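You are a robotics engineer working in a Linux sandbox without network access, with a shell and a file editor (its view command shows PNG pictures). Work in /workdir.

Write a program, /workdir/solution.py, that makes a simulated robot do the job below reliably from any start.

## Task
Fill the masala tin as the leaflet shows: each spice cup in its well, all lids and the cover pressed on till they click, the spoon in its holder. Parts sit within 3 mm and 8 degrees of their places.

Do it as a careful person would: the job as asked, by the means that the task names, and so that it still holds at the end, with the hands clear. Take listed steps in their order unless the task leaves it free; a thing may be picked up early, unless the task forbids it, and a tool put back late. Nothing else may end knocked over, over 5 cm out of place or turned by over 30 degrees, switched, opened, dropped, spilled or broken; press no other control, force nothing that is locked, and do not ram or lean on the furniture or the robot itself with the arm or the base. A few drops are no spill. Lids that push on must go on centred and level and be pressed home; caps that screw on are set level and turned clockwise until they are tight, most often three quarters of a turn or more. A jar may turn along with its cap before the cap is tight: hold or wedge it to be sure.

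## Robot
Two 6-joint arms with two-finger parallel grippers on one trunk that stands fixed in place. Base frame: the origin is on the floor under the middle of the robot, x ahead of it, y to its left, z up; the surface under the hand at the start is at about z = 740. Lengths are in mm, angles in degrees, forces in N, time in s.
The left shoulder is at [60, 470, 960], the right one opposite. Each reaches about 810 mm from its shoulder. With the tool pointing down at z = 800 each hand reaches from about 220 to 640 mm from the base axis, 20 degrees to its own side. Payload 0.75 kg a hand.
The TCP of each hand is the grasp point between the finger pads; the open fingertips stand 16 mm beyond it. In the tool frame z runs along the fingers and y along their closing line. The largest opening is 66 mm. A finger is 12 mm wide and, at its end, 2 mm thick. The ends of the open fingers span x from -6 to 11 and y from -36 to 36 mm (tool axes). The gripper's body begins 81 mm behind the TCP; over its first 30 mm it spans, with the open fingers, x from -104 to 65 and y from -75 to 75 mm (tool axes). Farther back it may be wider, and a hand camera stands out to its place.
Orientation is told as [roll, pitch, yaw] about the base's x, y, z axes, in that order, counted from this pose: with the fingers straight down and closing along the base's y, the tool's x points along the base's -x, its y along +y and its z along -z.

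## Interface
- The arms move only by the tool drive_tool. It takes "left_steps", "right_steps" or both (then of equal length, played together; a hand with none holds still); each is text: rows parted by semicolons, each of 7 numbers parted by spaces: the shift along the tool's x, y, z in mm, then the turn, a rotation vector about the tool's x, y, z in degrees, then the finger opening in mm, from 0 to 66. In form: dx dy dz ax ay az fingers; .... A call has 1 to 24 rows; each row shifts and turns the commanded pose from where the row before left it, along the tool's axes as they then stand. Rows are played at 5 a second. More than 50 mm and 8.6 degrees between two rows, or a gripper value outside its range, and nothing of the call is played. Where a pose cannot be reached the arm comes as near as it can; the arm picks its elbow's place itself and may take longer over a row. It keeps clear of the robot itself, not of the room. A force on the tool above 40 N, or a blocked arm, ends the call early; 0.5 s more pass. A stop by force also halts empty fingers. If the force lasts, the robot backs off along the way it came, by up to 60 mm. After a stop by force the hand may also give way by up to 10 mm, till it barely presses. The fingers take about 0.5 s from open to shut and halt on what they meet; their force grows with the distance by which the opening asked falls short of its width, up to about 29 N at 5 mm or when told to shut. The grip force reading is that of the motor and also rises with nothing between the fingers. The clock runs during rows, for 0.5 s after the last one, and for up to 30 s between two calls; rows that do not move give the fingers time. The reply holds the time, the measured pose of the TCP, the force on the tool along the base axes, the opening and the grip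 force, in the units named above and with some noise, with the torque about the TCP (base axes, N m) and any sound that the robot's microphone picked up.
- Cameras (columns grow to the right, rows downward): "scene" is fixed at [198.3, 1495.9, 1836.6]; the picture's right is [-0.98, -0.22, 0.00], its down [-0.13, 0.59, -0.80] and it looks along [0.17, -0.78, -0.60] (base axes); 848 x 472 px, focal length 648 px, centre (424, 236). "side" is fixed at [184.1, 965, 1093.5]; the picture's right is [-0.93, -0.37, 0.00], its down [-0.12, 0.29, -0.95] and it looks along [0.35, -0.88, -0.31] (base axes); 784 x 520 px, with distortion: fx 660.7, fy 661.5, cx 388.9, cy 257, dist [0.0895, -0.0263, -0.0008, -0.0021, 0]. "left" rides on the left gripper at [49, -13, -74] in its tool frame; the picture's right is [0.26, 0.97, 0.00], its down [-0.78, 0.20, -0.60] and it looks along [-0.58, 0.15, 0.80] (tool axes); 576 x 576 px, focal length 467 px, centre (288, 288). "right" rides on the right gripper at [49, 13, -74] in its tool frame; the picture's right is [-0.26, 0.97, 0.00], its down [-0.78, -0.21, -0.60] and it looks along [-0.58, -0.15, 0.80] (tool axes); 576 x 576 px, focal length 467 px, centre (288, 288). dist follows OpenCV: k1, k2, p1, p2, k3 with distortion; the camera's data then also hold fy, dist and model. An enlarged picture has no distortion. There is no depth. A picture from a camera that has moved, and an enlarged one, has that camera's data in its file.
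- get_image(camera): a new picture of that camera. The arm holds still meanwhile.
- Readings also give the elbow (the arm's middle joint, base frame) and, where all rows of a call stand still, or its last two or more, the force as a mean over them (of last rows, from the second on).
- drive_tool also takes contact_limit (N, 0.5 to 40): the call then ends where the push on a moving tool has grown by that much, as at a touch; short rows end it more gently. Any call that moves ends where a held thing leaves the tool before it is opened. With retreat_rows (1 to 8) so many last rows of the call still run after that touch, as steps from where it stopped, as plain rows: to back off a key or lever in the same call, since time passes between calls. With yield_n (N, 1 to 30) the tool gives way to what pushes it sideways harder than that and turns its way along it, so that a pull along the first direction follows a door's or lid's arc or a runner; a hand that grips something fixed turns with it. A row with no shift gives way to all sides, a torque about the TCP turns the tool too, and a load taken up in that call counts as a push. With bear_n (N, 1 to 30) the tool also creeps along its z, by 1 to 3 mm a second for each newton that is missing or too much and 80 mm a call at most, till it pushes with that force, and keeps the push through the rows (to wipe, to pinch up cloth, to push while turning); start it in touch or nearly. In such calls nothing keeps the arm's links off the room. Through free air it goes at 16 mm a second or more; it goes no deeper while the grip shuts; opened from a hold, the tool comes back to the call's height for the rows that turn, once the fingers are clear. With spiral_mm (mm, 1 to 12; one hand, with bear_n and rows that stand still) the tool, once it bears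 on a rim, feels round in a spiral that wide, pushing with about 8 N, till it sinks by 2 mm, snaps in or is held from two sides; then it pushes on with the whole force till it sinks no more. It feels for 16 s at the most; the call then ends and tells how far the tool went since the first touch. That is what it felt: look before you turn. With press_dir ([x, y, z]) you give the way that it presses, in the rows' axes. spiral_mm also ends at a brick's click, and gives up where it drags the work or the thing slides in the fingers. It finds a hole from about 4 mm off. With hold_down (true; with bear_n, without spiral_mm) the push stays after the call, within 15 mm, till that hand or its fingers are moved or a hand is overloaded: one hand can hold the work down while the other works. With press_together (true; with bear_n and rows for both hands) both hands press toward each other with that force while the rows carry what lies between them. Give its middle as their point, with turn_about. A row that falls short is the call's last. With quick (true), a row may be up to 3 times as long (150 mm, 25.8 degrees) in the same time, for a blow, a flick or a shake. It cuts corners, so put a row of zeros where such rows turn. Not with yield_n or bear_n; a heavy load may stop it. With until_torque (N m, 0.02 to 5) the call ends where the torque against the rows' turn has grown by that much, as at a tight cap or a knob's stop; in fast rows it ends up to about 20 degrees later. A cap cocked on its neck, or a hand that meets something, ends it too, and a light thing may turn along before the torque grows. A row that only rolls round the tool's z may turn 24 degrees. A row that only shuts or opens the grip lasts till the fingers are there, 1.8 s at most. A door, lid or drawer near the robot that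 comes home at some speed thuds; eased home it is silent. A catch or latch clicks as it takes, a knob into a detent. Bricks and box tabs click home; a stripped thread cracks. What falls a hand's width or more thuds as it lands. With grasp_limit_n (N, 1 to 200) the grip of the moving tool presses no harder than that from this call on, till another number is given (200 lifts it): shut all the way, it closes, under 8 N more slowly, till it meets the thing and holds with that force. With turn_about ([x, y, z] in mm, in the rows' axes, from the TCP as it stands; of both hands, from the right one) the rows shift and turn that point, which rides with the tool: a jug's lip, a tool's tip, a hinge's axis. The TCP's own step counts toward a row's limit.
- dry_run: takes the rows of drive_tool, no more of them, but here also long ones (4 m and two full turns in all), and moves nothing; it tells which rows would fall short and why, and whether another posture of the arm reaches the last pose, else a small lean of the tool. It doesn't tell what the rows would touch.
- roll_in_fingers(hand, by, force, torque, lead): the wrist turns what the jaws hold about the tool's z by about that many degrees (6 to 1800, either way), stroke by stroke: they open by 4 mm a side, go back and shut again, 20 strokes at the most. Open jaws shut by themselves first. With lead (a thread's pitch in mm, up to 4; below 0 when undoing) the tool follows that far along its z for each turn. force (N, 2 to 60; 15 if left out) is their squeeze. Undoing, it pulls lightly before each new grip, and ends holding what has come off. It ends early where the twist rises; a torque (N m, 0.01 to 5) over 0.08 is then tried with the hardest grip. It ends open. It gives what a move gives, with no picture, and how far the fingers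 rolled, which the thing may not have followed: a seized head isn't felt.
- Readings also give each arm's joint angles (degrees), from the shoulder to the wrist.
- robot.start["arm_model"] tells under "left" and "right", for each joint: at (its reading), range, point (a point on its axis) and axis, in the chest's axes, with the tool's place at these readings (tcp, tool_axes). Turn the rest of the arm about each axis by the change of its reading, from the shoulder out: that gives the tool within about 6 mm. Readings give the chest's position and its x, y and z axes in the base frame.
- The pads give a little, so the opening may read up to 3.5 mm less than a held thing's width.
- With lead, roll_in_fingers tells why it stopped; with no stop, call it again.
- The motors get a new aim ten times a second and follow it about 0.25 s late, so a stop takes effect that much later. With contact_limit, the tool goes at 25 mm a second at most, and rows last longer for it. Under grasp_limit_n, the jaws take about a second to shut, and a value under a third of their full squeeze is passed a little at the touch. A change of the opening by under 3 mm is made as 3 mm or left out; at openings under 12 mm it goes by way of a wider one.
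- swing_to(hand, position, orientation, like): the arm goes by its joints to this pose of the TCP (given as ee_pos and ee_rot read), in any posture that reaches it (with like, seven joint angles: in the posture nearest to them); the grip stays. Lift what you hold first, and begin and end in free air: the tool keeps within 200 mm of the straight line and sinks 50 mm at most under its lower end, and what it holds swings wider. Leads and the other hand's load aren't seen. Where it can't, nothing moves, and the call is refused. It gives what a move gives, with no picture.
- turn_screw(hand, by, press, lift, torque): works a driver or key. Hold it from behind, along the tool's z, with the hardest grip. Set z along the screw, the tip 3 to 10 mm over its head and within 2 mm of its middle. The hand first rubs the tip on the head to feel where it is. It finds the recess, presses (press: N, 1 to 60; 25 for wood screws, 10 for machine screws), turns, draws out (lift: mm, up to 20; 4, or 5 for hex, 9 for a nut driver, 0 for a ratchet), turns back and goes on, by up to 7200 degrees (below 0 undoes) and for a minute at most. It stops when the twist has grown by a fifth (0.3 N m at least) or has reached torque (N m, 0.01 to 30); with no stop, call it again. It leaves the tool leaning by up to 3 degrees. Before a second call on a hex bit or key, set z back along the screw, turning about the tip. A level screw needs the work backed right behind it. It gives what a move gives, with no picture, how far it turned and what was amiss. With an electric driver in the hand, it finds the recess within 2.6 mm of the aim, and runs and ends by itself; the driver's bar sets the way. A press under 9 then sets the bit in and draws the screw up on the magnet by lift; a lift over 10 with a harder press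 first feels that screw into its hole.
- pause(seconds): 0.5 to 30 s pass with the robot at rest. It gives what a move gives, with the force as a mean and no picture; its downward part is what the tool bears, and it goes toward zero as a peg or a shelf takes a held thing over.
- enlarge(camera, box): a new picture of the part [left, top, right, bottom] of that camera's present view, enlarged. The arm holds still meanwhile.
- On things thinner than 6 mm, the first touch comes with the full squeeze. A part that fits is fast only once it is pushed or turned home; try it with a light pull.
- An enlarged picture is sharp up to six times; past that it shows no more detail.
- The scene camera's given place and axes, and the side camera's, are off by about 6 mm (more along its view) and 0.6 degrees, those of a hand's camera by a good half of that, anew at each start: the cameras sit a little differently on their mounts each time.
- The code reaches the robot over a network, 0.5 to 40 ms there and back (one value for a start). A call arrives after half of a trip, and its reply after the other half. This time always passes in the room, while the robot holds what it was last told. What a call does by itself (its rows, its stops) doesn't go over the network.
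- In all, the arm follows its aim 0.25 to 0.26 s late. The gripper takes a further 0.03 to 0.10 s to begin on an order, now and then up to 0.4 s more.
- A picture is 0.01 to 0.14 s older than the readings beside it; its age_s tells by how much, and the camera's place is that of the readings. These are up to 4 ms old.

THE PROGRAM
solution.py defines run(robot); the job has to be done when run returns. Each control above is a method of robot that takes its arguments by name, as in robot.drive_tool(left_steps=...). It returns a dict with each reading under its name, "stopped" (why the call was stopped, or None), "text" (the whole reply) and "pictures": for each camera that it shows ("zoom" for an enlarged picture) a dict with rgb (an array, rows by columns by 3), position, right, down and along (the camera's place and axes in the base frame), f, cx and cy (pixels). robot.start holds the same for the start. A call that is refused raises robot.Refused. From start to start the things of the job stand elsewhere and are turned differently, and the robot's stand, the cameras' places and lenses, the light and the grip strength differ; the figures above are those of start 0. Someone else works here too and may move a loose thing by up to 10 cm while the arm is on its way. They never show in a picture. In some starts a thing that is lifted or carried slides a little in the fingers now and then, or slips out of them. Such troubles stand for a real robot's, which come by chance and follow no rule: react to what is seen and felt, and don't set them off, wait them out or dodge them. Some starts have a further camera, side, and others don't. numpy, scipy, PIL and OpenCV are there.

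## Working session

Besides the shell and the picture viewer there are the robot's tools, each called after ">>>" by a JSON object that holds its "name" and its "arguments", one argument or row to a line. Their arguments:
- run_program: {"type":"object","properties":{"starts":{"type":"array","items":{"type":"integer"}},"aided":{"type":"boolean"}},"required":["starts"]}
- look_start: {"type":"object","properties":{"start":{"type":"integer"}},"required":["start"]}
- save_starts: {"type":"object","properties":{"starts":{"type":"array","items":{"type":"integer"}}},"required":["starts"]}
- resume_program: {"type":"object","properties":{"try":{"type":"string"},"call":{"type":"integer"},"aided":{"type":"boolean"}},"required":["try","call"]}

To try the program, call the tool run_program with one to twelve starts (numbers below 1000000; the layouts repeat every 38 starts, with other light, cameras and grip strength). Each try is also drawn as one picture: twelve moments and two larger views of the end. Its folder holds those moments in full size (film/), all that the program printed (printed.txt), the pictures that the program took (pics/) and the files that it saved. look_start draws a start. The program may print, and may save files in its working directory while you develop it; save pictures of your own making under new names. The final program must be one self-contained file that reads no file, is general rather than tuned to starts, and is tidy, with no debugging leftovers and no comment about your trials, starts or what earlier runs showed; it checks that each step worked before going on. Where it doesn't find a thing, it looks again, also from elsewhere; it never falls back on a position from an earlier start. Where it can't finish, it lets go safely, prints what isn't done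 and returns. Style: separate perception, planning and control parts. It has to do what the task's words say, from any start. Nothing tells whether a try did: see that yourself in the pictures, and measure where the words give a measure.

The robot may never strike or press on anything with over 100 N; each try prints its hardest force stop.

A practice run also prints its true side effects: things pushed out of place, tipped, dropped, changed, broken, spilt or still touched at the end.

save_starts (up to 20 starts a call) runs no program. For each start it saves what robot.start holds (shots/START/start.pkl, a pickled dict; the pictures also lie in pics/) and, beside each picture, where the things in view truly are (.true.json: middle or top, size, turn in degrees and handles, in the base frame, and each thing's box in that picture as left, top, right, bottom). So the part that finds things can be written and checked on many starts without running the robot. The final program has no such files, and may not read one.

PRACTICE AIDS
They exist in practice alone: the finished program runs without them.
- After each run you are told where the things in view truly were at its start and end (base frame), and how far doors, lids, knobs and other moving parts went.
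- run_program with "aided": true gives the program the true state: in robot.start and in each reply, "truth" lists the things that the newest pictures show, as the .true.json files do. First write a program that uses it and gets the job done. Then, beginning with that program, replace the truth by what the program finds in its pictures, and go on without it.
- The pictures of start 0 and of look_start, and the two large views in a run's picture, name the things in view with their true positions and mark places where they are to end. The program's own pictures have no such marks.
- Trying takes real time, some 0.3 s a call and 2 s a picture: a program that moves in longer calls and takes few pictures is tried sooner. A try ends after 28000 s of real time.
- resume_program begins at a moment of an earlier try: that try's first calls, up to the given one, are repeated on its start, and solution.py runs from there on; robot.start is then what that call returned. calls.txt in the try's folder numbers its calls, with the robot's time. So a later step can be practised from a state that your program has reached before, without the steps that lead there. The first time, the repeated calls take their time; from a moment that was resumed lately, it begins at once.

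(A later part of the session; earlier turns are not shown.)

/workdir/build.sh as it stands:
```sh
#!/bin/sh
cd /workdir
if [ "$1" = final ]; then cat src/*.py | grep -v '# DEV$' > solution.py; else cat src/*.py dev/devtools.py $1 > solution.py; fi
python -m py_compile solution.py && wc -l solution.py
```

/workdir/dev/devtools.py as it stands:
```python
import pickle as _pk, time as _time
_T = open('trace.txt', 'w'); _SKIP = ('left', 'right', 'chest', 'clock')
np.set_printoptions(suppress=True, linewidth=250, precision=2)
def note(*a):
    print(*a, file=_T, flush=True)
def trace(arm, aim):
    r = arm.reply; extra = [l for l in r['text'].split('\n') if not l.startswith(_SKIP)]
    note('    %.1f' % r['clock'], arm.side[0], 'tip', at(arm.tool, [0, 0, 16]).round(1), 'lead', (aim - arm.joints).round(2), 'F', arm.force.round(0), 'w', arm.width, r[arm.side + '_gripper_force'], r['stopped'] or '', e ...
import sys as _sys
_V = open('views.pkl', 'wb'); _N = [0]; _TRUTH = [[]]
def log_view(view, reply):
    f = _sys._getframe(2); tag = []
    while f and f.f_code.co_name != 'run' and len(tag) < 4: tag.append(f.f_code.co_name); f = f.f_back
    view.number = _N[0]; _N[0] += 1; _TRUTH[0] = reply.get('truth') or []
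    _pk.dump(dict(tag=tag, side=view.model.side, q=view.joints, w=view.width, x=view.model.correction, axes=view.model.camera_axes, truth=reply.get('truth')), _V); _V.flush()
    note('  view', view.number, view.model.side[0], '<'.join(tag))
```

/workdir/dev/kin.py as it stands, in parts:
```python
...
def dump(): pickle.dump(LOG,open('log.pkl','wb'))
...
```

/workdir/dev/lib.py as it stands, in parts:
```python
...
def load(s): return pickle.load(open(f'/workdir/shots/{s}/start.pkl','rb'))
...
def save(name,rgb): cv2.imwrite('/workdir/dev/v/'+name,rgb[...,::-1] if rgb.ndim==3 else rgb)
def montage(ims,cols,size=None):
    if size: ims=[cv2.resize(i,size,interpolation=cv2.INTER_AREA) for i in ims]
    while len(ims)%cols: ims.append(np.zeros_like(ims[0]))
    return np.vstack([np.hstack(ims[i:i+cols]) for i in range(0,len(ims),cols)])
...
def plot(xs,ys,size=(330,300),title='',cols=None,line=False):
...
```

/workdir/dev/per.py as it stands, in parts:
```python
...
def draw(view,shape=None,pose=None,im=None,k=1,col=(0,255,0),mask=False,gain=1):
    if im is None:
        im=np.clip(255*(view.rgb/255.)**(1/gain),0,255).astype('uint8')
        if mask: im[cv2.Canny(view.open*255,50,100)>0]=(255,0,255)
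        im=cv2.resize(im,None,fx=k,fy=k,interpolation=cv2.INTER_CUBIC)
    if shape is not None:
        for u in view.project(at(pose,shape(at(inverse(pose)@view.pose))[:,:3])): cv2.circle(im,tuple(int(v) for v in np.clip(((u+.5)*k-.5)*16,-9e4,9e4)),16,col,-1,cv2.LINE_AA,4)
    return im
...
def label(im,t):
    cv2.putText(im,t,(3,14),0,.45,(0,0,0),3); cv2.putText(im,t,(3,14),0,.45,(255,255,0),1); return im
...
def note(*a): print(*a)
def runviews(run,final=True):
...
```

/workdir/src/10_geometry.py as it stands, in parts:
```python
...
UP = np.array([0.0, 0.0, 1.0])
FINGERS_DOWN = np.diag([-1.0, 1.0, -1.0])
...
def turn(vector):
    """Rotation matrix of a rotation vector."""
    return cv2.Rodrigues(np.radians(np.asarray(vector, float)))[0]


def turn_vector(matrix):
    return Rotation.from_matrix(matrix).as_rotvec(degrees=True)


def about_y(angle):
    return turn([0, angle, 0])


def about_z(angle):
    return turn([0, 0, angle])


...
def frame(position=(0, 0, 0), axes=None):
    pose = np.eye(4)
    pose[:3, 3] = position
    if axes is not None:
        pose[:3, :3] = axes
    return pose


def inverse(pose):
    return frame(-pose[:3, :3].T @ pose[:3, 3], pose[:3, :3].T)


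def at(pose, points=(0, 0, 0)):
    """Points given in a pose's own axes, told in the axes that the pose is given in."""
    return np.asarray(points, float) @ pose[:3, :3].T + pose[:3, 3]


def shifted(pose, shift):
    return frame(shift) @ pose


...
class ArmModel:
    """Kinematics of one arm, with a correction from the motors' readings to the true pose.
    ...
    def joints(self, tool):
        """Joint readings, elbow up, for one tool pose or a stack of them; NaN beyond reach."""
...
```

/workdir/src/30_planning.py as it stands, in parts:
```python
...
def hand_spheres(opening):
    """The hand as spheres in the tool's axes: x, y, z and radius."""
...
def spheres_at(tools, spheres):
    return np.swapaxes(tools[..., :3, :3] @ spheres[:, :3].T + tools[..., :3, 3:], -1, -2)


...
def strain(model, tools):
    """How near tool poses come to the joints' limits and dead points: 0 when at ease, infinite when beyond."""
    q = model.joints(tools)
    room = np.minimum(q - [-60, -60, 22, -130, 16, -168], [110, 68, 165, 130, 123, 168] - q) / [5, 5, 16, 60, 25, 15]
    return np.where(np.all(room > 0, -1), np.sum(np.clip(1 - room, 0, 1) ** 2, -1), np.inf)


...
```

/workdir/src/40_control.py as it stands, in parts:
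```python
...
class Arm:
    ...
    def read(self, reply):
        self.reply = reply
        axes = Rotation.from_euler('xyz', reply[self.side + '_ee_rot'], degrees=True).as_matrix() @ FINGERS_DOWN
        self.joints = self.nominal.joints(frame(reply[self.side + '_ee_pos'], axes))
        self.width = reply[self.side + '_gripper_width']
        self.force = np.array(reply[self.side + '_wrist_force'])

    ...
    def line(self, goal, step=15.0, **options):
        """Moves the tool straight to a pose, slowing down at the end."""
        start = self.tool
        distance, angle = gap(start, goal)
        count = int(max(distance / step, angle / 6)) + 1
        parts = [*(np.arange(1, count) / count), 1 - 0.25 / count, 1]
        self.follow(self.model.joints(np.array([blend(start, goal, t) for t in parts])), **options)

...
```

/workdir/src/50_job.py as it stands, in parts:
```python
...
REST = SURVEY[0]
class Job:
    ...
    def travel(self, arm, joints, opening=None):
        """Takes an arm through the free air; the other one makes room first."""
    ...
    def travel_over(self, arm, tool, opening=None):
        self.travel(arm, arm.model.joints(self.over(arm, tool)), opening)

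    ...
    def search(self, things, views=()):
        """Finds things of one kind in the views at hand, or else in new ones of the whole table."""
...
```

```bash
cd /workdir/runs && n=$(grep -n SETBACK 019_start14/trace.txt | sed -n 2p | cut -d: -f1); sed -n "$((n-16)),\$p" 019_start14/trace.txt | sed 's/lead \[[^]]*\]//; s/np.float64//g' | cut -c1-150 | head -90
```

```text
  locate lid ((0.72), array([ 284.77, -309.07,  757.77]), (22.0))
pick lid right 0.37 [ 60.97  18.68 145.75 -71.35  34.41   5.98] lean 16
    483.7 r tip [ 282.8 -309.1  850.6]  F [0. 0. 3.] w 40.1 0.1  
    485.1 r tip [ 276.5 -309.5  800.6]  F [1. 2. 4.] w 40.1 0.1  
  view 104 r grip<try_to_install<persist<install
  before grip 0.72 0.89 [-0.36  1.09  1.94] 21.6
    486.1 r tip [ 271.5 -311.1  797.9]  F [-0. -1. -1.] w 40.1 0.1  
    487.1 r tip [ 272.2 -310.2  795.7]  F [-1. -1.  3.] w 40.1 0.1  
    487.8 r tip [ 272.3 -310.1  795.7]  F [-0. -1.  4.] w 40.1 0.0  
    488.6 r tip [ 272.3 -310.   795.7]  F [-2. -2.  3.] w 40.1 0.0  
    490.3 r tip [ 280.2 -309.9  797.6]  F [-2. -3.  3.] w 40.1 0.0  
    491.3 r tip [ 274.5 -312.4  794.9]  F [ 1.  2. -0.] w 40.1 0.1  
    492.0 r tip [ 274.4 -312.6  794.8]  F [ 2.  1. -0.] w 40.1 0.1  
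    492.8 r tip [ 274.3 -312.6  794.8]  F [ 1.  1. -1.] w 40.1 0.0  
    493.9 r tip [ 277.  -318.6  857.4]  F [ 1. -1. -6.] w 0.0 22.1  
    494.7 r tip [ 277.  -318.4  857.5]  F [ 2.  0. -6.] w 0.0 21.7  
SETBACK the fingers do not hold the lid
    495.8 r tip [ 280.8 -320.9  921. ]  F [ 0. -1. -6.] w 25.8 0.0  
    496.6 r tip [ 280.9 -320.8  921.2]  F [ 1.  0. -4.] w 25.8 0.0  
    498.3 r tip [ 285.5 -314.6 1017.6]  F [ 1.  0. -5.] w 25.8 0.0  
tin place [344.47  47.29 739.94] [338.  24. 740.] 47.487958540498624 32.94685529503193 522.3140202846437 563.5787115187578
    501.2 r tip [ 247.6 -327.5  923.8]  F [1. 1. 4.] w 66.0 0.0  
  view 105 r look_at<inspect<try_to_install<persist
  locate lid ((0.72), array([ 284.37, -309.22,  758.27]), (22.4))
pick lid right 0.29 [ 62.2   19.21 146.31 -73.83  35.58   3.63] lean 16
    504.2 r tip [ 286.6 -313.5  915.7]  F [1. 1. 3.] w 40.1 0.0  
    507.3 r tip [ 279.  -318.1  846.1]  F [1. 1. 3.] w 40.1 0.1  
  view 106 r grip<try_to_install<persist<install
  before grip 0.73 0.86 [-0.41  0.8   1.28] 21.5
    508.3 r tip [ 266.9 -326.   847.6]  F [ 1.  1. -5.] w 40.1 0.0  
    509.3 r tip [ 255.6 -320.6  825.9]  F [-1.  1.  3.] w 40.1 0.1  
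    510.2 r tip [ 253.4 -315.3  806.4]  F [-0.  2.  3.] w 40.1 0.0  
    511.0 r tip [ 253.5 -315.4  806.1]  F [-0.  1.  2.] w 40.1 0.1  
    513.7 r tip [ 289.8 -312.8  842.7]  F [-0.  2.  4.] w 40.1 0.1  
    514.7 r tip [ 269.6 -330.7  837. ]  F [ 4.  6. -4.] w 40.1 0.1  
    515.6 r tip [ 250.  -331.4  807.3]  F [0. 1. 3.] w 40.1 0.1  
    516.4 r tip [ 249.9 -331.6  807.2]  F [1. 2. 4.] w 40.1 0.0  
    517.8 r tip [ 257.3 -342.3  914. ]  F [ 1. -1. -5.] w 0.0 21.6  
    518.5 r tip [ 257.4 -342.1  914.2]  F [ 1. -1. -5.] w 0.0 21.9  
SETBACK the fingers do not hold the lid
    519.8 r tip [ 255.  -337.4 1020.8]  F [ 1. -0. -4.] w 25.8 0.0  
    520.6 r tip [ 254.8 -337.2 1021.1]  F [ 1.  1. -5.] w 25.8 0.0  
    522.5 r tip [ 240.1 -315.9 1162.8]  F [-0. -6. -4.] w 25.8 0.1  
tin place [344.47  47.29 739.94] [338.  24. 740.] 47.487958540498624 32.94685529503193 522.3140202846437 563.5787115187578
    524.2 r tip [ 236.7 -309.6 1181.4]  F [-1. -6. -5.] w 66.0 0.0  
  view 107 r look_at<inspect<try_to_install<persist
  locate lid None
  find lid 1 [ 284. -311.  755.]
pick lid right 0.39 [ 61.08  19.35 146.25 -73.45  34.13  -3.97] lean 16
    526.3 r tip [ 237.  -307.8 1182.5]  F [-1. -5. -5.] w 40.1 0.0  
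    527.0 r tip [ 236.4 -306.9 1183. ]  F [-0. -3. -3.] w 40.1 0.0  
    529.6 r tip [ 266.8 -345.1 1063.7]  F [1. 6. 2.] w 40.1 0.0  
  view 108 r grip<try_to_install<persist<install
  before grip 0.69 1.0 [0.52 0.67 0.73] 20.4
    530.8 r tip [ 161.3 -387.9 1104.5]  F [-1. -0. -4.] w 40.1 0.1  
    531.9 r tip [  71.  -449.6 1048.2]  F [-0.  2.  3.] w 40.1 0.1  
    535.3 r tip [ -84.4 -521.  1024.9]  F [ 3.  0. -3.] w 40.1 0.0  
    536.1 r tip [ -84.8 -521.  1025.1]  F [ 3.  2. -2.] w 40.1 0.0  
    537.8 r tip [ -75.7 -424.7 1201.4]  F [ 1. -3. -6.] w 40.1 0.0  
    543.1 r tip [ -48.9 -334.1 1094.6]  F [-1.  0.  4.] w 40.1 0.1  
    548.5 r tip [ -23.2 -243.1  987.1]  F [-0.  0.  3.] w 40.1 0.1  
    553.3 r tip [   1.7 -178.3  892.6]  F [ 1. -6.  1.] w 40.1 0.0  
    554.9 r tip [ -34.9 -314.5  977.4]  F [-2.  5.  1.] w 40.1 0.1  
    556.4 r tip [  -4.3 -484.1  970.4]  F [-3.  2.  3.] w 40.1 0.0  
    557.6 r tip [  11.9 -548.3  982.4]  F [ 3.  1. -2.] w 40.1 0.0  
    559.0 r tip [  38.2 -498.1 1108.1]  F [-3. -0. -5.] w 0.0 22.0  
    559.8 r tip [  38.1 -497.9 1108.5]  F [-0.  1. -4.] w 0.0 22.1  
SETBACK the fingers do not hold the lid
    560.5 r tip [  38.9 -498.  1110.4]  F [ 0.  1. -4.] w 25.8 0.0  
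    561.2 r tip [  38.8 -498.  1110.5]  F [-0.  2. -3.] w 25.8 0.1  
    562.0 r tip [  39.7 -498.8 1114.9]  F [ 2. -0. -4.] w 25.8 0.0  
tin place [344.47  47.29 739.94] [338.  24. 740.] 47.487958540498624 32.94685529503193 522.3140202846437 563.5787115187578
    567.6 r tip [ 152.3 -431.4  912.5]  F [0. 1. 4.] w 66.0 0.1  
    568.3 r tip [ 152.7 -434.1  911. ]  F [0. 2. 3.] w 66.0 0.0  
  view 109 r look_at<inspect<try_to_install<persist
  locate lid None
  find lid 0 {}
    572.8 r tip [  79.1 -384.8 1025.8]  F [-0. -0. -4.] w 66.0 0.0  
  view 110 r look_at<inspect<try_to_install<persist
  locate lid None
  find lid 1 [ 284. -308.  758.]
pick lid right 0.32 [ 61.18  18.36 146.34 -73.22  33.94  -4.35] lean 16
    578.5 r tip [   9.2 -171.2  931.3]  F [-1. -1.  4.] w 40.1 0.1  
    580.1 r tip [ -99.8 -277.5  933.3]  F [-5.  2. -2.] w 40.1 0.0  
    582.1 r tip [ -54.3 -203.5  914.5]  F [ 4. -4.  2.] w 40.1 0.1  
  view 111 r grip<try_to_install<persist<install
  before grip 0.0 0.0 [0. 0. 0.] 20.0
SETBACK the lid is no longer under the hand
tin place [344.47  47.29 739.94] [338.  24. 740.] 47.487958540498624 32.94685529503193 522.3140202846437 563.5787115187578
    583.4 r tip [ -78.6 -254.6  922. ]  F [-5.  2. -3.] w 66.0 0.1  
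```

```bash
cd /workdir/runs && awk '/===== spoon/,0' 019_start16/trace.txt | sed 's/lead \[[^]]*\]//; s/np.float64//g' | cut -c1-150 | head -90
```

```text
===== spoon 0
tin place [350.08  24.39 739.82] [342.  20. 740.] 48.085820989639565 41.95262542298681 529.0552721072671 570.006996580247
    647.5 r tip [ 284.7 -402.3 1059.8]  F [5. 2. 2.] w 65.8 0.1  
    651.5 l tip [562.9 178.  864.2]  F [-10.   9.   0.] w 66.1 0.1  
  view 139 l look_at<inspect<try_to_install<persist
  locate spoon ((0.68), array([579.2 , 231.97, 810.21]), (0.4))
pick spoon left 0.66 [ 19.33  47.13  65.34  19.23  59.18 -78.59] lean -20
    657.0 l tip [580.4 226.4 844.4]  F [14. -5. -2.] w 33.9 0.1  
    657.8 l tip [581.6 226.9 845.5]  F [11. -5. -1.] w 33.9 0.0  
    658.7 l tip [579.  228.  834.4]  F [-2.  1.  2.] w 33.9 0.1  
  view 140 l grip<try_to_install<persist<install
  before grip 0.44 0.88 [-1.18  0.03 -0.34] 1.9
    659.7 l tip [577.6 227.2 835.5]  F [13. -4. -2.] w 33.9 0.1  
    661.6 l tip [578.7 226.5 804.6]  F [ 1. -1.  2.] w 33.9 0.0  
    662.5 l tip [577.8 226.5 804.5]  F [-4.  1. -1.] w 3.8 25.9  
    663.3 l tip [577.8 226.5 804.6]  F [-4.  1. -0.] w 3.8 25.8  
    665.0 l tip [577.7 226.4 828.9]  F [ 4. -2. -4.] w 3.8 26.0  
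    666.1 l tip [577.1 226.6 852.4]  F [ 2. -0. -5.] w 3.8 26.4  
  view 141 l check_load<lift<try_to_install<persist
  in hand 0.56 0.71 0.73 [2.74 0.   8.66] [ 0.56 -0.42  9.64] [1.12 1.69 0.  ]
place spoon [0.18] [0]
    669.4 l tip [339.5 -24.4 897.9]  F [ 6. -9. -1.] w 3.8 26.0  
  view 142 l check_load<hover<set_down<try_to_install
  in hand 0.71 0.72 0.75 [ 0.56 -0.42  9.64] [ 0.5  -0.14 10.12] [-0.43 -0.01 -0.  ]
  tin 0.71 0.16 [349.49  23.66 740.55] -100.6 0.0
  hover 33 [-11.45 -68.95 -58.35] 0.6
    671.2 l tip [328.5 -92.4 896. ]  F [-7. 13. -2.] w 3.8 26.3  
    673.1 l tip [328.9 -92.3 838.4]  F [ 1. -1.  3.] w 3.8 25.7  
  view 143 l check_load<hover<set_down<try_to_install
  in hand 0.3 0.57 0.74 [ 0.56 -0.42  9.64] [ 1.79 -0.34 11.25] [ 0.01 -6.52  0.  ]
  hover 33 [0.07 5.94 2.72] 6.8
    674.3 l tip [326.  -93.  841.2]  F [-6. 13.  0.] w 3.8 26.3  
  view 144 l check_load<hover<set_down<try_to_install
  in hand 0.57 0.53 0.77 [ 1.79 -0.34 11.25] [ 2.33  0.2  11.97] [-0.8 -0.9  0. ]
  hover 33 [ 2.11 -0.71 -0.09] 0.4
    675.3 l tip [327.3 -92.8 841.2]  F [-2.  3. -1.] w 3.8 26.1  
    676.2 l tip [328.3 -94.4 841.9]  F [ 4. -5.  0.] w 3.8 26.0  
    677.2 l tip [327.6 -93.4 842.8]  F [  4. -10.   1.] w 3.8 26.0  
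    680.1 l tip [ 325.7 -104.   831.5]  F [-2.  1. 12.] w 3.8 26.2  
  lowered [ -2.28 -10.45  19.18] [-2.3  0.9 11.8]
  view 145 l check_load<set_down<try_to_install<persist
  in hand 0.37 0.56 0.78 [ 1.79 -0.34 11.25] [ 2.46 -0.05  9.64] [-0.28  8.02 -0.  ]
  sunk [ 9.56 -0.04 24.52] 5.9
    682.3 l tip [ 325.7 -103.8  863.5]  F [  6. -11.  -2.] w 3.8 26.2  
  view 146 l check_load<hover<set_down<try_to_install
  in hand 0.48 0.51 0.77 [ 2.46 -0.05  9.64] [ 2.98 -0.1   9.29] [-0.52  4.55  0.01]
  hover 33 [ -0.4    3.1  -23.91] 5.8
    683.7 l tip [329.5 -94.9 840.7]  F [  8. -15.  -3.] w 3.8 25.6  
  view 147 l check_load<hover<set_down<try_to_install
  in hand 0.41 0.51 0.84 [ 2.46 -0.05  9.64] [0.45 0.53 7.92] [-0.17 -1.29 -0.  ]
  hover 33 [-2.5   2.35 -2.69] 1.1
    684.8 l tip [327.5 -93.6 837.9]  F [-4.  6.  2.] w 3.8 26.0  
  view 148 l check_load<hover<set_down<try_to_install
  in hand 0.38 0.49 0.86 [0.45 0.53 7.92] [ 2.08  0.6  10.59] [ 0.84 -5.2   0.  ]
  hover 33 [0.07 6.12 2.83] 6.2
    686.0 l tip [322.4 -95.8 840.4]  F [-7. 11. -0.] w 3.8 26.4  
  view 149 l check_load<hover<set_down<try_to_install
  in hand 0.46 0.55 0.86 [ 2.08  0.6  10.59] [ 1.29  0.83 12.43] [-0.71  3.84  0.  ]
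  hover 33 [4.72 2.25 0.36] 0.5
    687.0 l tip [322.4 -96.5 840.1]  F [  8. -19.  -4.] w 3.8 25.9  
    688.0 l tip [322.2 -95.2 837.7]  F [  6. -16.  -0.] w 3.8 26.0  
    688.9 l tip [323.1 -95.6 841.5]  F [  8. -18.  -2.] w 3.8 25.5  
    689.8 l tip [323.9 -95.  842.4]  F [-5.  6. -3.] w 3.8 26.3  
    692.8 l tip [326.3 -98.7 824.2]  F [-1. -1. 10.] w 3.8 26.3  
  lowered [-0.59 -4.8  12.46] [-0.9 -0.9 10.4]
  view 150 l check_load<set_down<try_to_install<persist
  in hand 0.31 0.49 0.84 [ 2.08  0.6  10.59] [ 1.64  0.91 10.45] [-1.24 -3.78 -0.  ]
  sunk [ 5.2   0.62 16.72] 5.0
    694.8 l tip [326.3 -98.4 856.7]  F [  5. -10.  -4.] w 3.8 25.9  
  view 151 l check_load<hover<set_down<try_to_install
  in hand 0.38 0.45 0.84 [ 1.64  0.91 10.45] [0.04 0.67 9.29] [0.18 8.45 0.03]
  hover 33 [  0.15   2.22 -17.86] 3.5
    696.0 l tip [326.8 -93.8 841. ]  F [  7. -16.  -2.] w 3.8 26.0  
  view 152 l check_load<hover<set_down<try_to_install
  in hand 0.51 0.52 0.84 [0.04 0.67 9.29] [-0.53  0.67  9.36] [0.65 0.2  0.  ]
  hover 33 [ 0.12  1.12 -1.91] 0.2
    697.0 l tip [326.7 -93.3 838.2]  F [ 3. -5.  2.] w 3.8 25.1  
    699.7 l tip [327.  -97.3 824.4]  F [-5.  5. 10.] w 3.8 26.0  
  lowered [-0.11 -4.38 14.31] [-5.   5.2 10.4]
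  view 153 l check_load<set_down<try_to_install<persist
  in hand 0.28 0.33 0.86 [0.04 0.67 9.29] [ 1.76  0.73 10.38] [-0.22  3.81  0.  ]
  sunk [ 4.32  0.7  18.31] 1.5
    701.7 l tip [325.6 -96.4 855.7]  F [ 2. -3. -6.] w 3.8 26.2  
  view 154 l check_load<hover<set_down<try_to_install
  in hand 0.41 0.45 0.85 [0.04 0.67 9.29] [ 2.42  0.65 10.21] [-0.42  3.87  0.01]
  hover 33 [  0.72   4.99 -16.66] 1.5
    702.9 l tip [326.6 -94.1 841.1]  F [-4.  4.  1.] w 3.8 26.0  
  view 155 l check_load<hover<set_down<try_to_install
  in hand 0.48 0.5 0.85 [0.04 0.67 9.29] [-0.76  0.58  8.9 ] [0.77 1.65 0.  ]
  hover 33 [ 0.28  2.   -1.98] 0.8
```

```bash
cd /workdir/runs && n=$(grep -n SETBACK 019_start14/trace.txt | sed -n 2p | cut -d: -f1); sed -n "$((n-45)),$((n))p" 019_start14/trace.txt | sed 's/np.float64//g' | cut -c1-170 | grep " r tip\|==\|pick"; grep -n "right_steps" 019_start14/calls.txt | head -3 | cut -c1-300; cd ../dev; cat > t.py <<'E'
from per import *
ims=[]
for run,ns in (('019_start16',[142,143,144,145]),('019_start17',[134,135]),('019_start1',[160,161])):
    V=runviews(run,False); tr=open('/workdir/runs/%s/trace.txt'%run).read()
    for n in ns:
        v=V[n]; ims.append(label(cv2.resize(draw(v,gain=1.3)[20:330,130:440],(420,420),interpolation=cv2.INTER_CUBIC),'%s %d'%(run,n)))
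save('z.png',montage(ims,4))
E
python t.py
```

```text
===== lid 1
    479.4 r tip [ 244.4 -304.3  860.7] lead [ 0.19 -0.38  0.54 -0.03 -0.73  0.22] F [1. 0. 4.] w 66.0 0.2  
pick lid right 0.37 [ 60.97  18.68 145.75 -71.35  34.41   5.98] lean 16
    483.7 r tip [ 282.8 -309.1  850.6] lead [ 0.03 -0.27  0.36 -0.67 -0.38  0.  ] F [0. 0. 3.] w 40.1 0.1  
    485.1 r tip [ 276.5 -309.5  800.6] lead [ 0.33  5.22  0.55 -7.27 -2.82  9.29] F [1. 2. 4.] w 40.1 0.1  
    486.1 r tip [ 271.5 -311.1  797.9] lead [ 0.01  4.69 -0.08 -6.7  -2.72  8.44] F [-0. -1. -1.] w 40.1 0.1  
    487.1 r tip [ 272.2 -310.2  795.7] lead [ 0.14  5.47 -0.   -8.06 -3.12  9.95] F [-1. -1.  3.] w 40.1 0.1  
    487.8 r tip [ 272.3 -310.1  795.7] lead [  0.08   6.75   0.03 -10.15  -3.87  12.55] F [-0. -1.  4.] w 40.1 0.0  
    488.6 r tip [ 272.3 -310.   795.7] lead [  0.06   8.01   0.03 -12.08  -4.53  15.  ] F [-2. -2.  3.] w 40.1 0.0  
    490.3 r tip [ 280.2 -309.9  797.6] lead [ -0.28   9.64  -0.49 -13.65  -4.75  17.28] F [-2. -3.  3.] w 40.1 0.0  
    491.3 r tip [ 274.5 -312.4  794.9] lead [ -0.08   9.32   0.08 -13.54  -5.1   16.68] F [ 1.  2. -0.] w 40.1 0.1  
    492.0 r tip [ 274.4 -312.6  794.8] lead [ -0.06  12.67   0.02 -18.02  -7.16  22.01] F [ 2.  1. -0.] w 40.1 0.1  
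    492.8 r tip [ 274.3 -312.6  794.8] lead [ -0.08  16.04   0.03 -22.93  -9.07  27.96] F [ 1.  1. -1.] w 40.1 0.0  
    493.9 r tip [ 277.  -318.6  857.4] lead [ -0.21  12.57   2.74 -12.22 -12.85  18.02] F [ 1. -1. -6.] w 0.0 22.1  
    494.7 r tip [ 277.  -318.4  857.5] lead [ -0.22  12.55   2.79 -12.24 -12.88  18.05] F [ 2.  0. -6.] w 0.0 21.7  
```

View /workdir/dev/v/z.png

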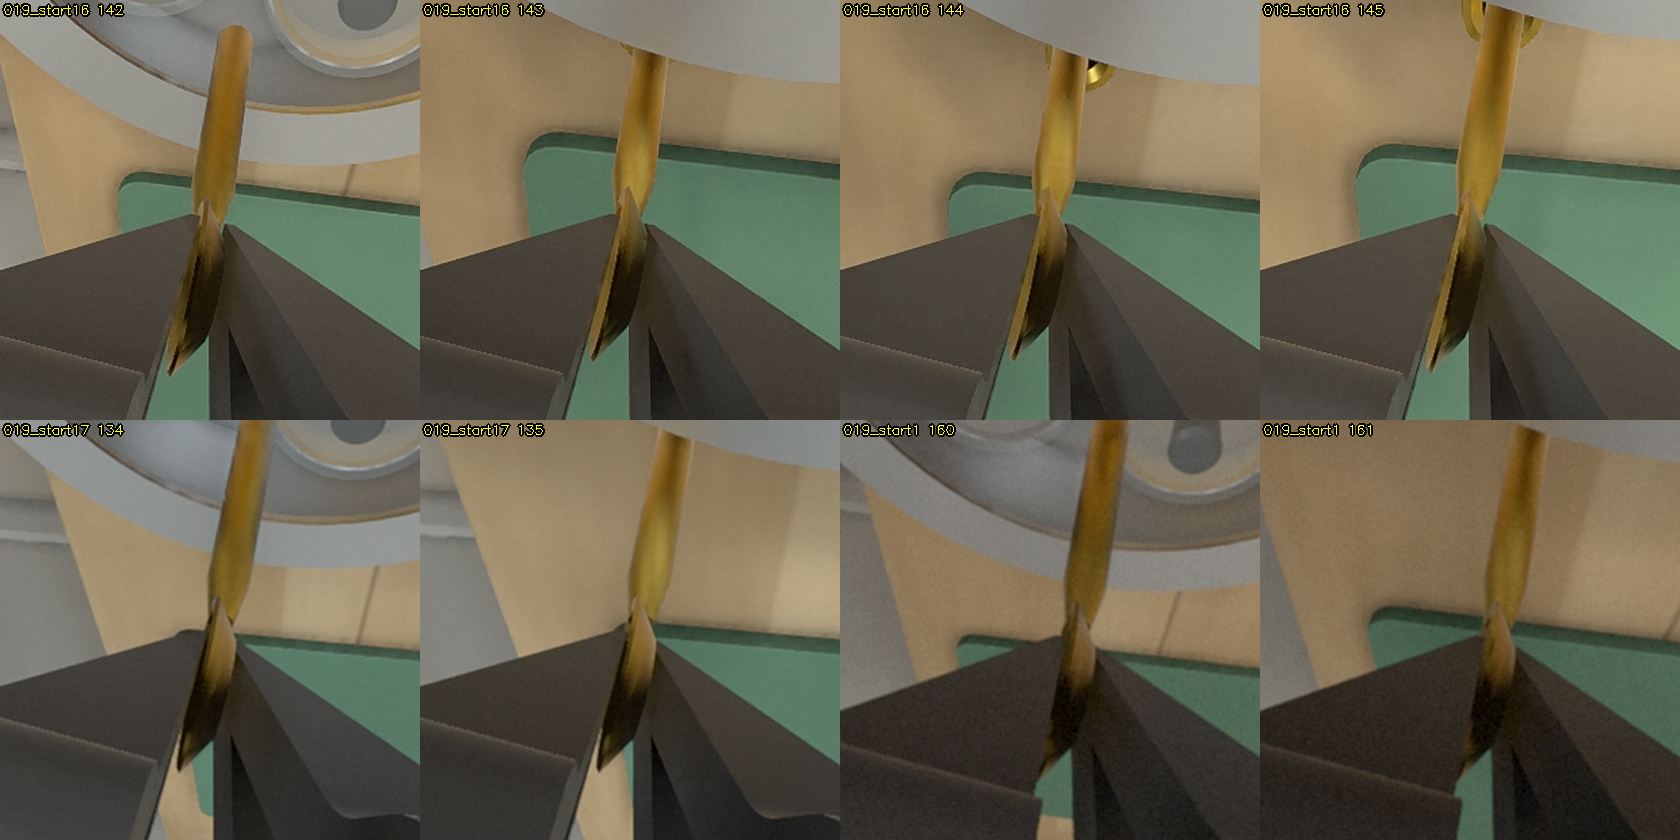

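```bash
cd /workdir && cat > dev/exp4.py <<'E'

def run(robot):
    import pickle
    job = Job(robot); arm = job.arms[1]; job.at_work = arm
    job.travel(arm, REST, 66)
    rng = np.random.default_rng(1); out = []
    m = arm.nominal
    while len(out) < 700:
        p = np.array([rng.uniform(240, 380), rng.uniform(-620, 100), rng.uniform(755, 860)])
        axes = about_z(rng.uniform(0, 360)) @ turn([rng.uniform(-20, 20), 0, 0]) @ about_y(rng.uniform(-48, 48)) @ FINGERS_DOWN
        tool = frame(p, axes); up = shifted(tool, UP * 150)
        if not np.isfinite(strain(m, tool) + strain(m, up)): continue
        if at(tool, [0, 0, -200])[0] > 300: continue
        qs = [arm.aim + (m.joints(up) - arm.aim) * t for t in np.linspace(0, 1, 12)]
        poses = [m.tool(q) for q in qs] + [shifted(tool, UP * h) for h in np.linspace(150, 0, 11)[1:]]
        steps = [inverse(a) @ b for a, b in zip(poses, poses[1:])]
        rows = [' '.join('%.4f' % v for v in (*at(s), *turn_vector(s[:3, :3]), 40)) for s in steps]
        try: r = robot.dry_run(right_steps=';'.join(rows))['text']
        except robot.Refused as e: r = 'REFUSED ' + str(e)
        out.append((tool, r))
    pickle.dump(out, open('dry.pkl', 'wb'))
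    q = np.array([60.97, 18.68, 145.75, -71.35, 34.41, 5.98]); tool = shifted(m.tool(q), UP * 15)
    job.travel_over(arm, tool); arm.line(tool); note(arm.reply['text']); note(arm.reply.keys())
E
./build.sh dev/exp4.py
```

```text
1650 solution.py
```

>>> {"name": "run_program", "arguments": {
  "starts": [4],
  "aided": true
}}

```text
start 4: the program ran to its end; ended at 18 s after 705 calls; force stops 0; side effects: none; picture: runs/020_start4/film.png
truly, at the start (base frame, mm): round spice tin middle [572.0, 44.0, 772.0], turned -88.0 degrees; cardamom cup middle [513.0, 365.0, 766.0], turned -90.0 degrees; turmeric cup middle [429.0, 238.0, 766.0], turned -91.0 degrees; chilli cup middle [524.0, 548.0, 758.0], turned 153.0 degrees; rock salt cup middle [437.0, 502.0, 765.0], turned 107.0 degrees; mustard seed cup middle [513.0, 280.0, 766.0], turned -90.0 degrees; rose petal cup middle [429.0, 365.0, 766.0], turned -90.0 degrees; cumin cup middle [658.0, 550.0, 758.0], turned 9.0 degrees; brass spice spoon middle [681.0, 280.0, 787.0], turned -90.0 degrees; clear cup lid middle [525.0, 442.0, 759.0], turned 10.0 degrees; clear cup lid middle [605.0, 263.0, 759.0], turned 89.0 degrees; clear cup lid middle [630.0, 448.0, 759.0], turned -91.0 degrees; clear cup lid middle [657.0, 365.0, 759.0], turned 60.0 degrees; clear cup lid middle [445.0, -152.0, 759.0], turned 74.0 degrees; clear cup lid middle [431.0, -234.0, 759.0], turned 93.0 degrees; clear cup lid middle [401.0, -316.0, 759.0], turned 121.0 degrees
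truly, at the end (base frame, mm): round spice tin middle [572.0, 44.0, 772.0], turned -88.0 degrees; cardamom cup middle [513.0, 365.0, 766.0], turned -90.0 degrees; turmeric cup middle [429.0, 238.0, 766.0], turned -91.0 degrees; chilli cup middle [524.0, 548.0, 758.0], turned 153.0 degrees; rock salt cup middle [437.0, 502.0, 765.0], turned 107.0 degrees; mustard seed cup middle [513.0, 280.0, 766.0], turned -90.0 degrees; rose petal cup middle [429.0, 365.0, 766.0], turned -90.0 degrees; cumin cup middle [658.0, 550.0, 758.0], turned 9.0 degrees; brass spice spoon middle [681.0, 280.0, 787.0], turned -90.0 degrees; clear cup lid middle [525.0, 442.0, 759.0], turned 10.0 degrees; clear cup lid middle [605.0, 263.0, 759.0], turned 89.0 degrees; clear cup lid middle [630.0, 448.0, 759.0], turned -91.0 degrees; clear cup lid middle [657.0, 365.0, 759.0], turned 60.0 degrees; clear cup lid middle [445.0, -152.0, 759.0], turned 74.0 degrees; clear cup lid middle [431.0, -234.0, 759.0], turned 93.0 degrees; clear cup lid middle [401.0, -316.0, 759.0], turned 121.0 degrees
```

```bash
cd /workdir/dev && tail -22 ../runs/020_start4/trace.txt | cut -c1-400; cat > t.py <<'E'
from per import *
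import collections
D=pickle.load(open('../runs/020_start4/dry.pkl','rb'))
c=collections.Counter(re.sub(r'[-\d.]+','#',r)[:260] for _,r in D)
for k,v in c.most_common(8): print(v,k)
print([r for _,r in D if len(r)>200][3])
E
python t.py
```

```text
clock: 17.7
left_ee_pos: [419.2, 357.8, 1027.0]
left_ee_rot: [0.4, 0.7, -0.1]
left_wrist_force: [-0.3, 0.7, 0.1]
left_torque: [-0.06, -0.05, 0.01]
left_gripper_width: 65.9
left_gripper_force: 0.0
left_joint angles: [17.4, 4.0, 0.0, 91.4, -0.1, 85.4, 17.2]
left_elbow: [136.8, 446.1, 1255.0]
right_ee_pos: [269.6, -311.8, 807.7]
right_ee_rot: [-19.3, 26.5, 117.8]
right_wrist_force: [0.1, 0.3, 3.2]
right_torque: [-0.1, -0.02, 0.03]
right_gripper_width: 65.9
right_gripper_force: 0.0
right_joint angles: [61.0, 8.5, 0.0, 146.3, -59.2, 38.5, -9.6]
right_elbow: [110.0, -380.1, 1248.1]
right hand out of reach, approached as far as the arm can: row 5 (row 5: the arm would meet the robot's body; short by 12.0 mm and 0.0 degrees)
right joints allow a turn about the tool's z of: [0.0, 0.0]
chest position: [0.1, 0.1, 960.0]
chest axes: [[1.0, 0.0, 0.0], [0.0, 1.0, 0.0], [0.0, 0.0, 1.0]]
dict_keys(['stopped', 'text', 'clock', 'left_ee_pos', 'left_ee_rot', 'left_wrist_force', 'left_torque', 'left_gripper_width', 'left_gripper_force', 'left_joint angles', 'left_elbow', 'right_ee_pos', 'right_ee_rot', 'right_wrist_force', 'right_torque', 'right_gripper_width', 'right_gripper_force', 'right_joint angles', 'right_elbow', 'right hand out of reach, approached as far as the arm can', "rig
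612 every row is in reach
30 right hand would fall short: row # (row #: the arm would meet the robot's body; short by # mm and # degrees; no clear posture reaches the last pose from here; it does with the tool turned by [#, #, #] degrees about the base axes)
20 right hand would fall short: row #, # (row #: the arm would meet the robot's body; short by # mm and # degrees; no clear posture reaches the last pose from here; it does with the tool turned by [#, #, #] degrees about the base axes)
14 right hand would fall short: row #, #, # (row #: the arm would meet the robot's body; short by # mm and # degrees; no clear posture reaches the last pose from here; it does with the tool turned by [#, #, #] degrees about the base axes)
9 right hand would fall short: row #, #, #, # (row #: the arm would meet the robot's body; short by # mm and # degrees; no clear posture reaches the last pose from here; it does with the tool turned by [#, #, #] degrees about the base axes)
3 right hand would fall short: row #, #, #, #, #, # (row #: the arm would meet the robot's body; short by # mm and # degrees; no clear posture reaches the last pose from here)
3 right hand would fall short: row #, #, #, #, # (row #: the arm would meet the robot's body; short by # mm and # degrees; no clear posture reaches the last pose from here; it does with the tool turned by [#, #, #] degrees about the base axes)
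3 right hand would fall short: row #, #, #, #, # (row #: the arm would meet the robot's body; short by # mm and # degrees; no clear posture reaches the last pose from here)
right hand would fall short: row 19, 20, 21 (row 19: the arm would meet the robot's body; short by 6.0 mm and 0.0 degrees; no clear posture reaches the last pose from here; it does with the tool turned by [-10.0, 10.0, -6.0] degrees about the base axes)
```

```bash
cd /workdir/dev && cat > t.py <<'E'
from per import *
D=pickle.load(open('../runs/020_start4/dry.pkl','rb'))
B=[];OK=[]
for tool,r in D:
    m=re.search(r"\(row (\d+): the arm would meet the robot's body; short by ([\d.]+)",r)
    if m and int(m[1])>11: B.append(shifted(tool,UP*((21-int(m[1]))*15+float(m[2]))))
    elif 'every' in r: OK.append(tool)
    else: print(r[:150])
B=np.array(B);OK=np.array(OK); print(len(B),len(OK))
S=hand_spheres(40)
def clear(tools,X,Z,S=S):
    p=spheres_at(tools,S); a,b=p[...,0]-X,p[...,2]-Z
    return np.hypot(a.clip(0),b.clip(0))+np.minimum(np.maximum(a,b),0)-S[:,3]
r=least_squares(lambda x:clear(B,x[0],x[1]).min(1)-x[2],[180,860,0],loss='soft_l1',f_scale=5); print(r.x, np.sort(r.fun).round())
c=clear(B,*r.x[:2]); k=c.argmin(1)
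for i in np.unique(k): print(S[i],np.sort(r.fun[k==i]).round())
print(np.sort(clear(OK,*r.x[:2]).min(1)-r.x[2])[:60].round())
W=np.array([at(t,[0,0,-200]) for t in B]); H=np.array([at(t,[0,0,-110]) for t in B])
save('z.png',montage([plot(W[:,0],W[:,2],(500,400)),plot(H[:,0],H[:,2],(500,400)),plot(H[:,1],r.fun,(500,400))],3))
E
python t.py
```

```text
right hand would fall short: row 17, 18, 19, 20, 21 (row 17: joint 6 at its end (1 is at the shoulder); short by 18.0 mm and 1.0 degrees; another post
right hand would fall short: row 18, 19, 20, 21 (row 18: joint 6 at its end (1 is at the shoulder); short by 11.0 mm and 0.0 degrees; another posture 
right hand would fall short: row 18, 19, 20, 21 (row 18: joint 6 at its end (1 is at the shoulder); short by 8.0 mm and 0.0 degrees; another posture o
right hand would fall short: row 20, 21 (row 20: joint 6 at its end (1 is at the shoulder); short by 17.0 mm and 0.0 degrees; another posture of the a
right hand would fall short: row 19, 20, 21 (row 19: joint 6 at its end (1 is at the shoulder); short by 15.0 mm and 0.0 degrees; another posture of t
83 612
[280.23 928.16 -96.56] [-28. -24. -14. -10. -10.  -9.  -9.  -9.  -8.  -7.  -7.  -7.  -7.  -6.  -6.  -5.  -5.  -5.  -5.  -4.  -4.  -4.  -3.  -3.  -3.  -3.  -3.  -2.  -2.  -2.  -2.  -2.  -2.  -2.  -2.  -1.  -1.  -1.  -1.
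  -1.  -1.  -1.  -1.  -1.  -0.   0.   0.   0.   0.   0.   1.   1.   1.   1.   1.   1.   2.   2.   3.   3.   3.   5.   6.   6.   8.   9.  15.  15.  16.  19.  22.  25.  29.  33.  33.  36.  40.  42.
  43.  47.  48.  58.  71.]
[ -8.3   36.98 -18.     1.  ] [22.]
[  0.  36. -60.  30.] [-10.  -7.  -6.  -3.   3.   5.   9.  15.  15.  33.  42.  43.  47.  48.  71.]
[   0.   55. -104.   40.] [-3.]
[ 45.  15. -88.  30.] [-24.  -9.  -9.  -9.  -8.  -7.  -7.  -5.  -4.   3.   6.]
[ -8.3  -36.98 -18.     1.  ] [19.]
[-15.36 -21.   -26.     1.  ] [40.]
[  0. -36. -60.  30.] [-7. -2.  8. 16. 29. 33.]
[   0.  -55. -104.   40.] [-14.   0.]
[ 45. -15. -88.  30.] [-28.  -3.  -2.   1.   6.]
[ -84.    0. -112.   32.] [-10.  -6.  -5.  -5.  -5.  -4.  -4.  -3.  -3.  -2.  -2.  -2.  -2.  -2.  -2.  -1.  -1.  -1.  -1.  -1.  -1.  -1.  -1.  -1.  -0.   0.   0.   0.   0.   1.   1.   1.   1.   1.   2.   2.   3.  25.  36.
  58.]
[-29. -22. -22. -19. -18. -18. -18. -17. -17. -16. -16. -16. -15. -13. -13. -13. -13. -12. -12. -11. -11. -10. -10. -10.  -9.  -9.  -9.  -8.  -8.  -8.  -8.  -7.  -7.  -7.  -7.  -7.  -7.  -6.  -6.
  -6.  -5.  -5.  -5.  -5.  -4.  -4.  -4.  -4.  -4.  -4.  -3.  -3.  -3.  -3.  -3.  -2.  -2.  -2.  -1.  -1.]
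```

```bash
cd /workdir/dev && cat >> t.py <<'E'
m=ArmModel('right')
for tool,r in D:
    if 'joint 6' in r: print(m.joints(tool),m.joints(shifted(tool,UP*150)))
print()
for b in sorted(B,key=lambda b:at(b,[0,0,-200])[0])[::2]: print(m.joints(b).round(),'wrist',at(b,[0,0,-200]).round(),'motor',at(b,[-84,0,-112]).round(),'cam',at(b,[49,13,-88]).round(),'tcp',at(b).round())
E
python t.py | tail -48
```

```text
[-43.56  31.49 141.88  60.94  52.19 167.2 ] [ -43.56   -2.83  141.67   46.14   73.3  -161.65]
[  33.07   22.25  160.55 -119.71   37.9  -150.02] [ 33.07 -25.98 155.35 -49.7   44.39 124.23]
[  31.81   25.15  144.98  -91.43   45.84 -166.65] [ 31.81  -8.67 141.74 -60.51  55.48 146.35]
[  28.55   12.69  152.15  -77.37   16.99 -157.77] [ 28.55 -20.69 143.3  -22.45  48.31 140.78]
[  46.14   -8.61  155.88  -43.45   19.75 -163.46] [ 46.14 -32.83 138.54 -16.05  57.22 163.67]

[ 84.  36.  93. -52.  58. 139.] wrist [110. -16. 982.] motor [226. -49. 968.] cam [155.  18. 873.] tcp [244. -13. 834.]
[ 79.  14. 133. -63.  50. -47.] wrist [ 115. -182.  984.] motor [ 114. -185.  863.] cam [ 226. -206.  937.] tcp [ 252. -198.  839.]
[ 81.  22. 119. -51.  54. -71.] wrist [ 117. -119.  982.] motor [ 105. -147.  865.] cam [ 225. -136.  927.] tcp [ 240. -145.  827.]
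[ 75.   7. 146. -76.  50. -51.] wrist [ 120. -247.  984.] motor [ 131. -271.  865.] cam [ 238. -258.  948.] tcp [ 270. -262.  852.]
[ 64.  -4. 163. -84.  45.  -8.] wrist [ 126. -337.  983.] motor [ 142. -310.  866.] cam [ 228. -388.  936.] tcp [ 269. -366.  846.]
[ 80.  28. 110. -68.  39.  98.] wrist [130. -82. 972.] motor [233. -19. 963.] cam [166. -70. 856.] tcp [257. -35. 825.]
[ 80.  37.  91. -51.  53. -98.] wrist [137. -12. 981.] motor [140. -48. 865.] cam [246.   8. 928.] tcp [266.   0. 829.]
[ 55. -19. 160. -53.  38. -80.] wrist [ 144. -350. 1030.] motor [ 119. -360.  911.] cam [ 244. -375.  963.] tcp [ 249. -373.  861.]
[ 78.  32. 104. -78.  29.  94.] wrist [144. -61. 968.] motor [228.  27. 965.] cam [180. -34. 854.] tcp [260.  24. 829.]
[ 73.  15. 133. -51.  53. -43.] wrist [ 146. -188.  983.] motor [ 136. -184.  862.] cam [ 239. -246.  926.] tcp [ 258. -242.  827.]
[ 71.  14. 137. -62.  39. 113.] wrist [ 149. -211.  974.] motor [ 267. -198.  947.] cam [ 171. -216.  853.] tcp [ 262. -224.  810.]
[ 68.   9. 143. -47.  47. -40.] wrist [ 152. -242.  982.] motor [ 133. -231.  863.] cam [ 229. -310.  915.] tcp [ 242. -304.  815.]
[ 80.  55.  54. -49.  71. -82.] wrist [161.  84. 985.] motor [166.  83. 864.] cam [275.  66. 943.] tcp [305.  78. 847.]
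[ 68.  14. 135. -66.  33. -40.] wrist [ 167. -206.  982.] motor [ 149. -181.  864.] cam [ 267. -227.  913.] tcp [ 279. -198.  816.]
[-49. -15. 157.  62.  31. 104.] wrist [ 169. -596. 1030.] motor [ 156. -555.  916.] cam [ 265. -625.  958.] tcp [ 282. -587.  865.]
[ 75.  32. 103. -40.  40. -65.] wrist [171. -62. 976.] motor [136. -35. 862.] cam [262. -74. 895.] tcp [261. -42. 798.]
[ 63.  18. 142. -50.  51. 150.] wrist [ 174. -244.  947.] motor [ 259. -330.  934.] cam [ 203. -264.  830.] tcp [ 259. -342.  795.]
[ 78.  52.  61. -29. 106. -42.] wrist [179.  66. 984.] motor [177.  55. 863.] cam [223. -42. 946.] tcp [245. -67. 850.]
[ 64.  14. 137. -96.  39. -15.] wrist [ 182. -222.  977.] motor [ 196. -185.  862.] cam [ 297. -238.  935.] tcp [ 335. -200.  849.]
[ 71.  20. 114. -25.  37.  15.] wrist [ 183. -115. 1012.] motor [229. -25. 944.] cam [ 193. -146.  894.] tcp [244. -93. 823.]
[ 71.  24. 113. -27.  66. 147.] wrist [ 185. -110.  990.] motor [ 245. -211.  958.] cam [ 207. -116.  869.] tcp [ 241. -198.  819.]
[ 76.  44.  79. -28.  91. -22.] wrist [185.  19. 973.] motor [201.  28. 853.] cam [217. -88. 922.] tcp [ 250. -100.  827.]
[ 76.  46.  75. -39.  74. -37.] wrist [187.  29. 975.] motor [197.  62. 859.] cam [261. -45. 911.] tcp [296. -27. 818.]
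[ 75.  43.  78. -33.  72. -70.] wrist [190.  18. 981.] motor [163.  17. 863.] cam [276. -38. 914.] tcp [281. -37. 813.]
[-15. -28. 159.  49.  40. 114.] wrist [ 193. -505. 1057.] motor [ 158. -483.  943.] cam [ 285. -465.  987.] tcp [ 276. -426.  894.]
[ 70.  27. 111. -23.  55.  99.] wrist [ 194. -105.  976.] motor [ 294. -145.  919.] cam [ 178. -114.  854.] tcp [ 242. -160.  789.]
[ 74.  42.  86. -32.  75. 150.] wrist [195.  -7. 957.] motor [ 260. -108.  934.] cam [234. -13. 840.] tcp [275. -95. 796.]
[ 66.  20. 124. -29.  23. 138.] wrist [ 196. -162.  981.] motor [ 278. -209.  904.] cam [204. -99. 875.] tcp [ 253. -129.  792.]
[ 73.  36.  92. -47.  31. -88.] wrist [198. -31. 981.] motor [174. -18. 863.] cam [297.   3. 917.] tcp [296.  34. 820.]
[ 65.  15. 123. -18.  37.  -3.] wrist [ 200. -164. 1011.] motor [229. -79. 929.] cam [ 205. -209.  897.] tcp [ 242. -161.  816.]
[ 70.  30. 104. -32.  57. -44.] wrist [205. -80. 977.] motor [187. -48. 861.] cam [ 266. -151.  899.] tcp [ 279. -133.  799.]
[ 60.  15. 133. -52.  37. -72.] wrist [ 206. -215.  978.] motor [ 172. -226.  861.] cam [ 299. -247.  904.] tcp [ 297. -246.  803.]
[-15. -21. 157.  22.  34. 140.] wrist [ 211. -511. 1047.] motor [ 153. -507.  940.] cam [ 288. -502.  953.] tcp [ 262. -482.  857.]
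[ 71.  38.  90. -11.  27. -10.] wrist [213. -29. 973.] motor [229.  82. 924.] cam [226. -32. 850.] tcp [256.  45. 792.]
[ 62.  24. 125. -33.  71.  -8.] wrist [ 216. -178.  951.] motor [ 239. -180.  831.] cam [ 225. -292.  906.] tcp [ 258. -317.  813.]
[ 71.  43.  81. -12.  38. -24.] wrist [218.   2. 974.] motor [216. 105. 910.] cam [245. -16. 856.] tcp [264.  56. 787.]
[ 73.  57.  53. -29. 104. -65.] wrist [222.  71. 974.] motor [194.  50. 857.] cam [280. -28. 929.] tcp [283. -55. 831.]
[  4.  -1. 159. -68.  29.  -7.] wrist [ 225. -459.  982.] motor [ 267. -424.  873.] cam [ 218. -548.  897.] tcp [ 261. -546.  806.]
[-23. -12. 153.  19.  37. 139.] wrist [ 228. -542. 1031.] motor [ 155. -530.  934.] cam [ 291. -535.  925.] tcp [ 252. -509.  835.]
[  -8.  -13.  155.  -33.   32. -144.] wrist [ 234. -493. 1031.] motor [ 168. -499.  929.] cam [ 293. -552.  940.] tcp [ 263. -555.  843.]
[  1.  -3. 156. -51.  31. -84.] wrist [ 241. -468.  995.] motor [ 198. -445.  883.] cam [ 274. -554.  913.] tcp [ 263. -547.  812.]
[ 57.  29. 115. -29.  49. -76.] wrist [ 264. -157.  948.] motor [ 211. -154.  839.] cam [ 325. -223.  864.] tcp [ 308. -222.  764.]
```

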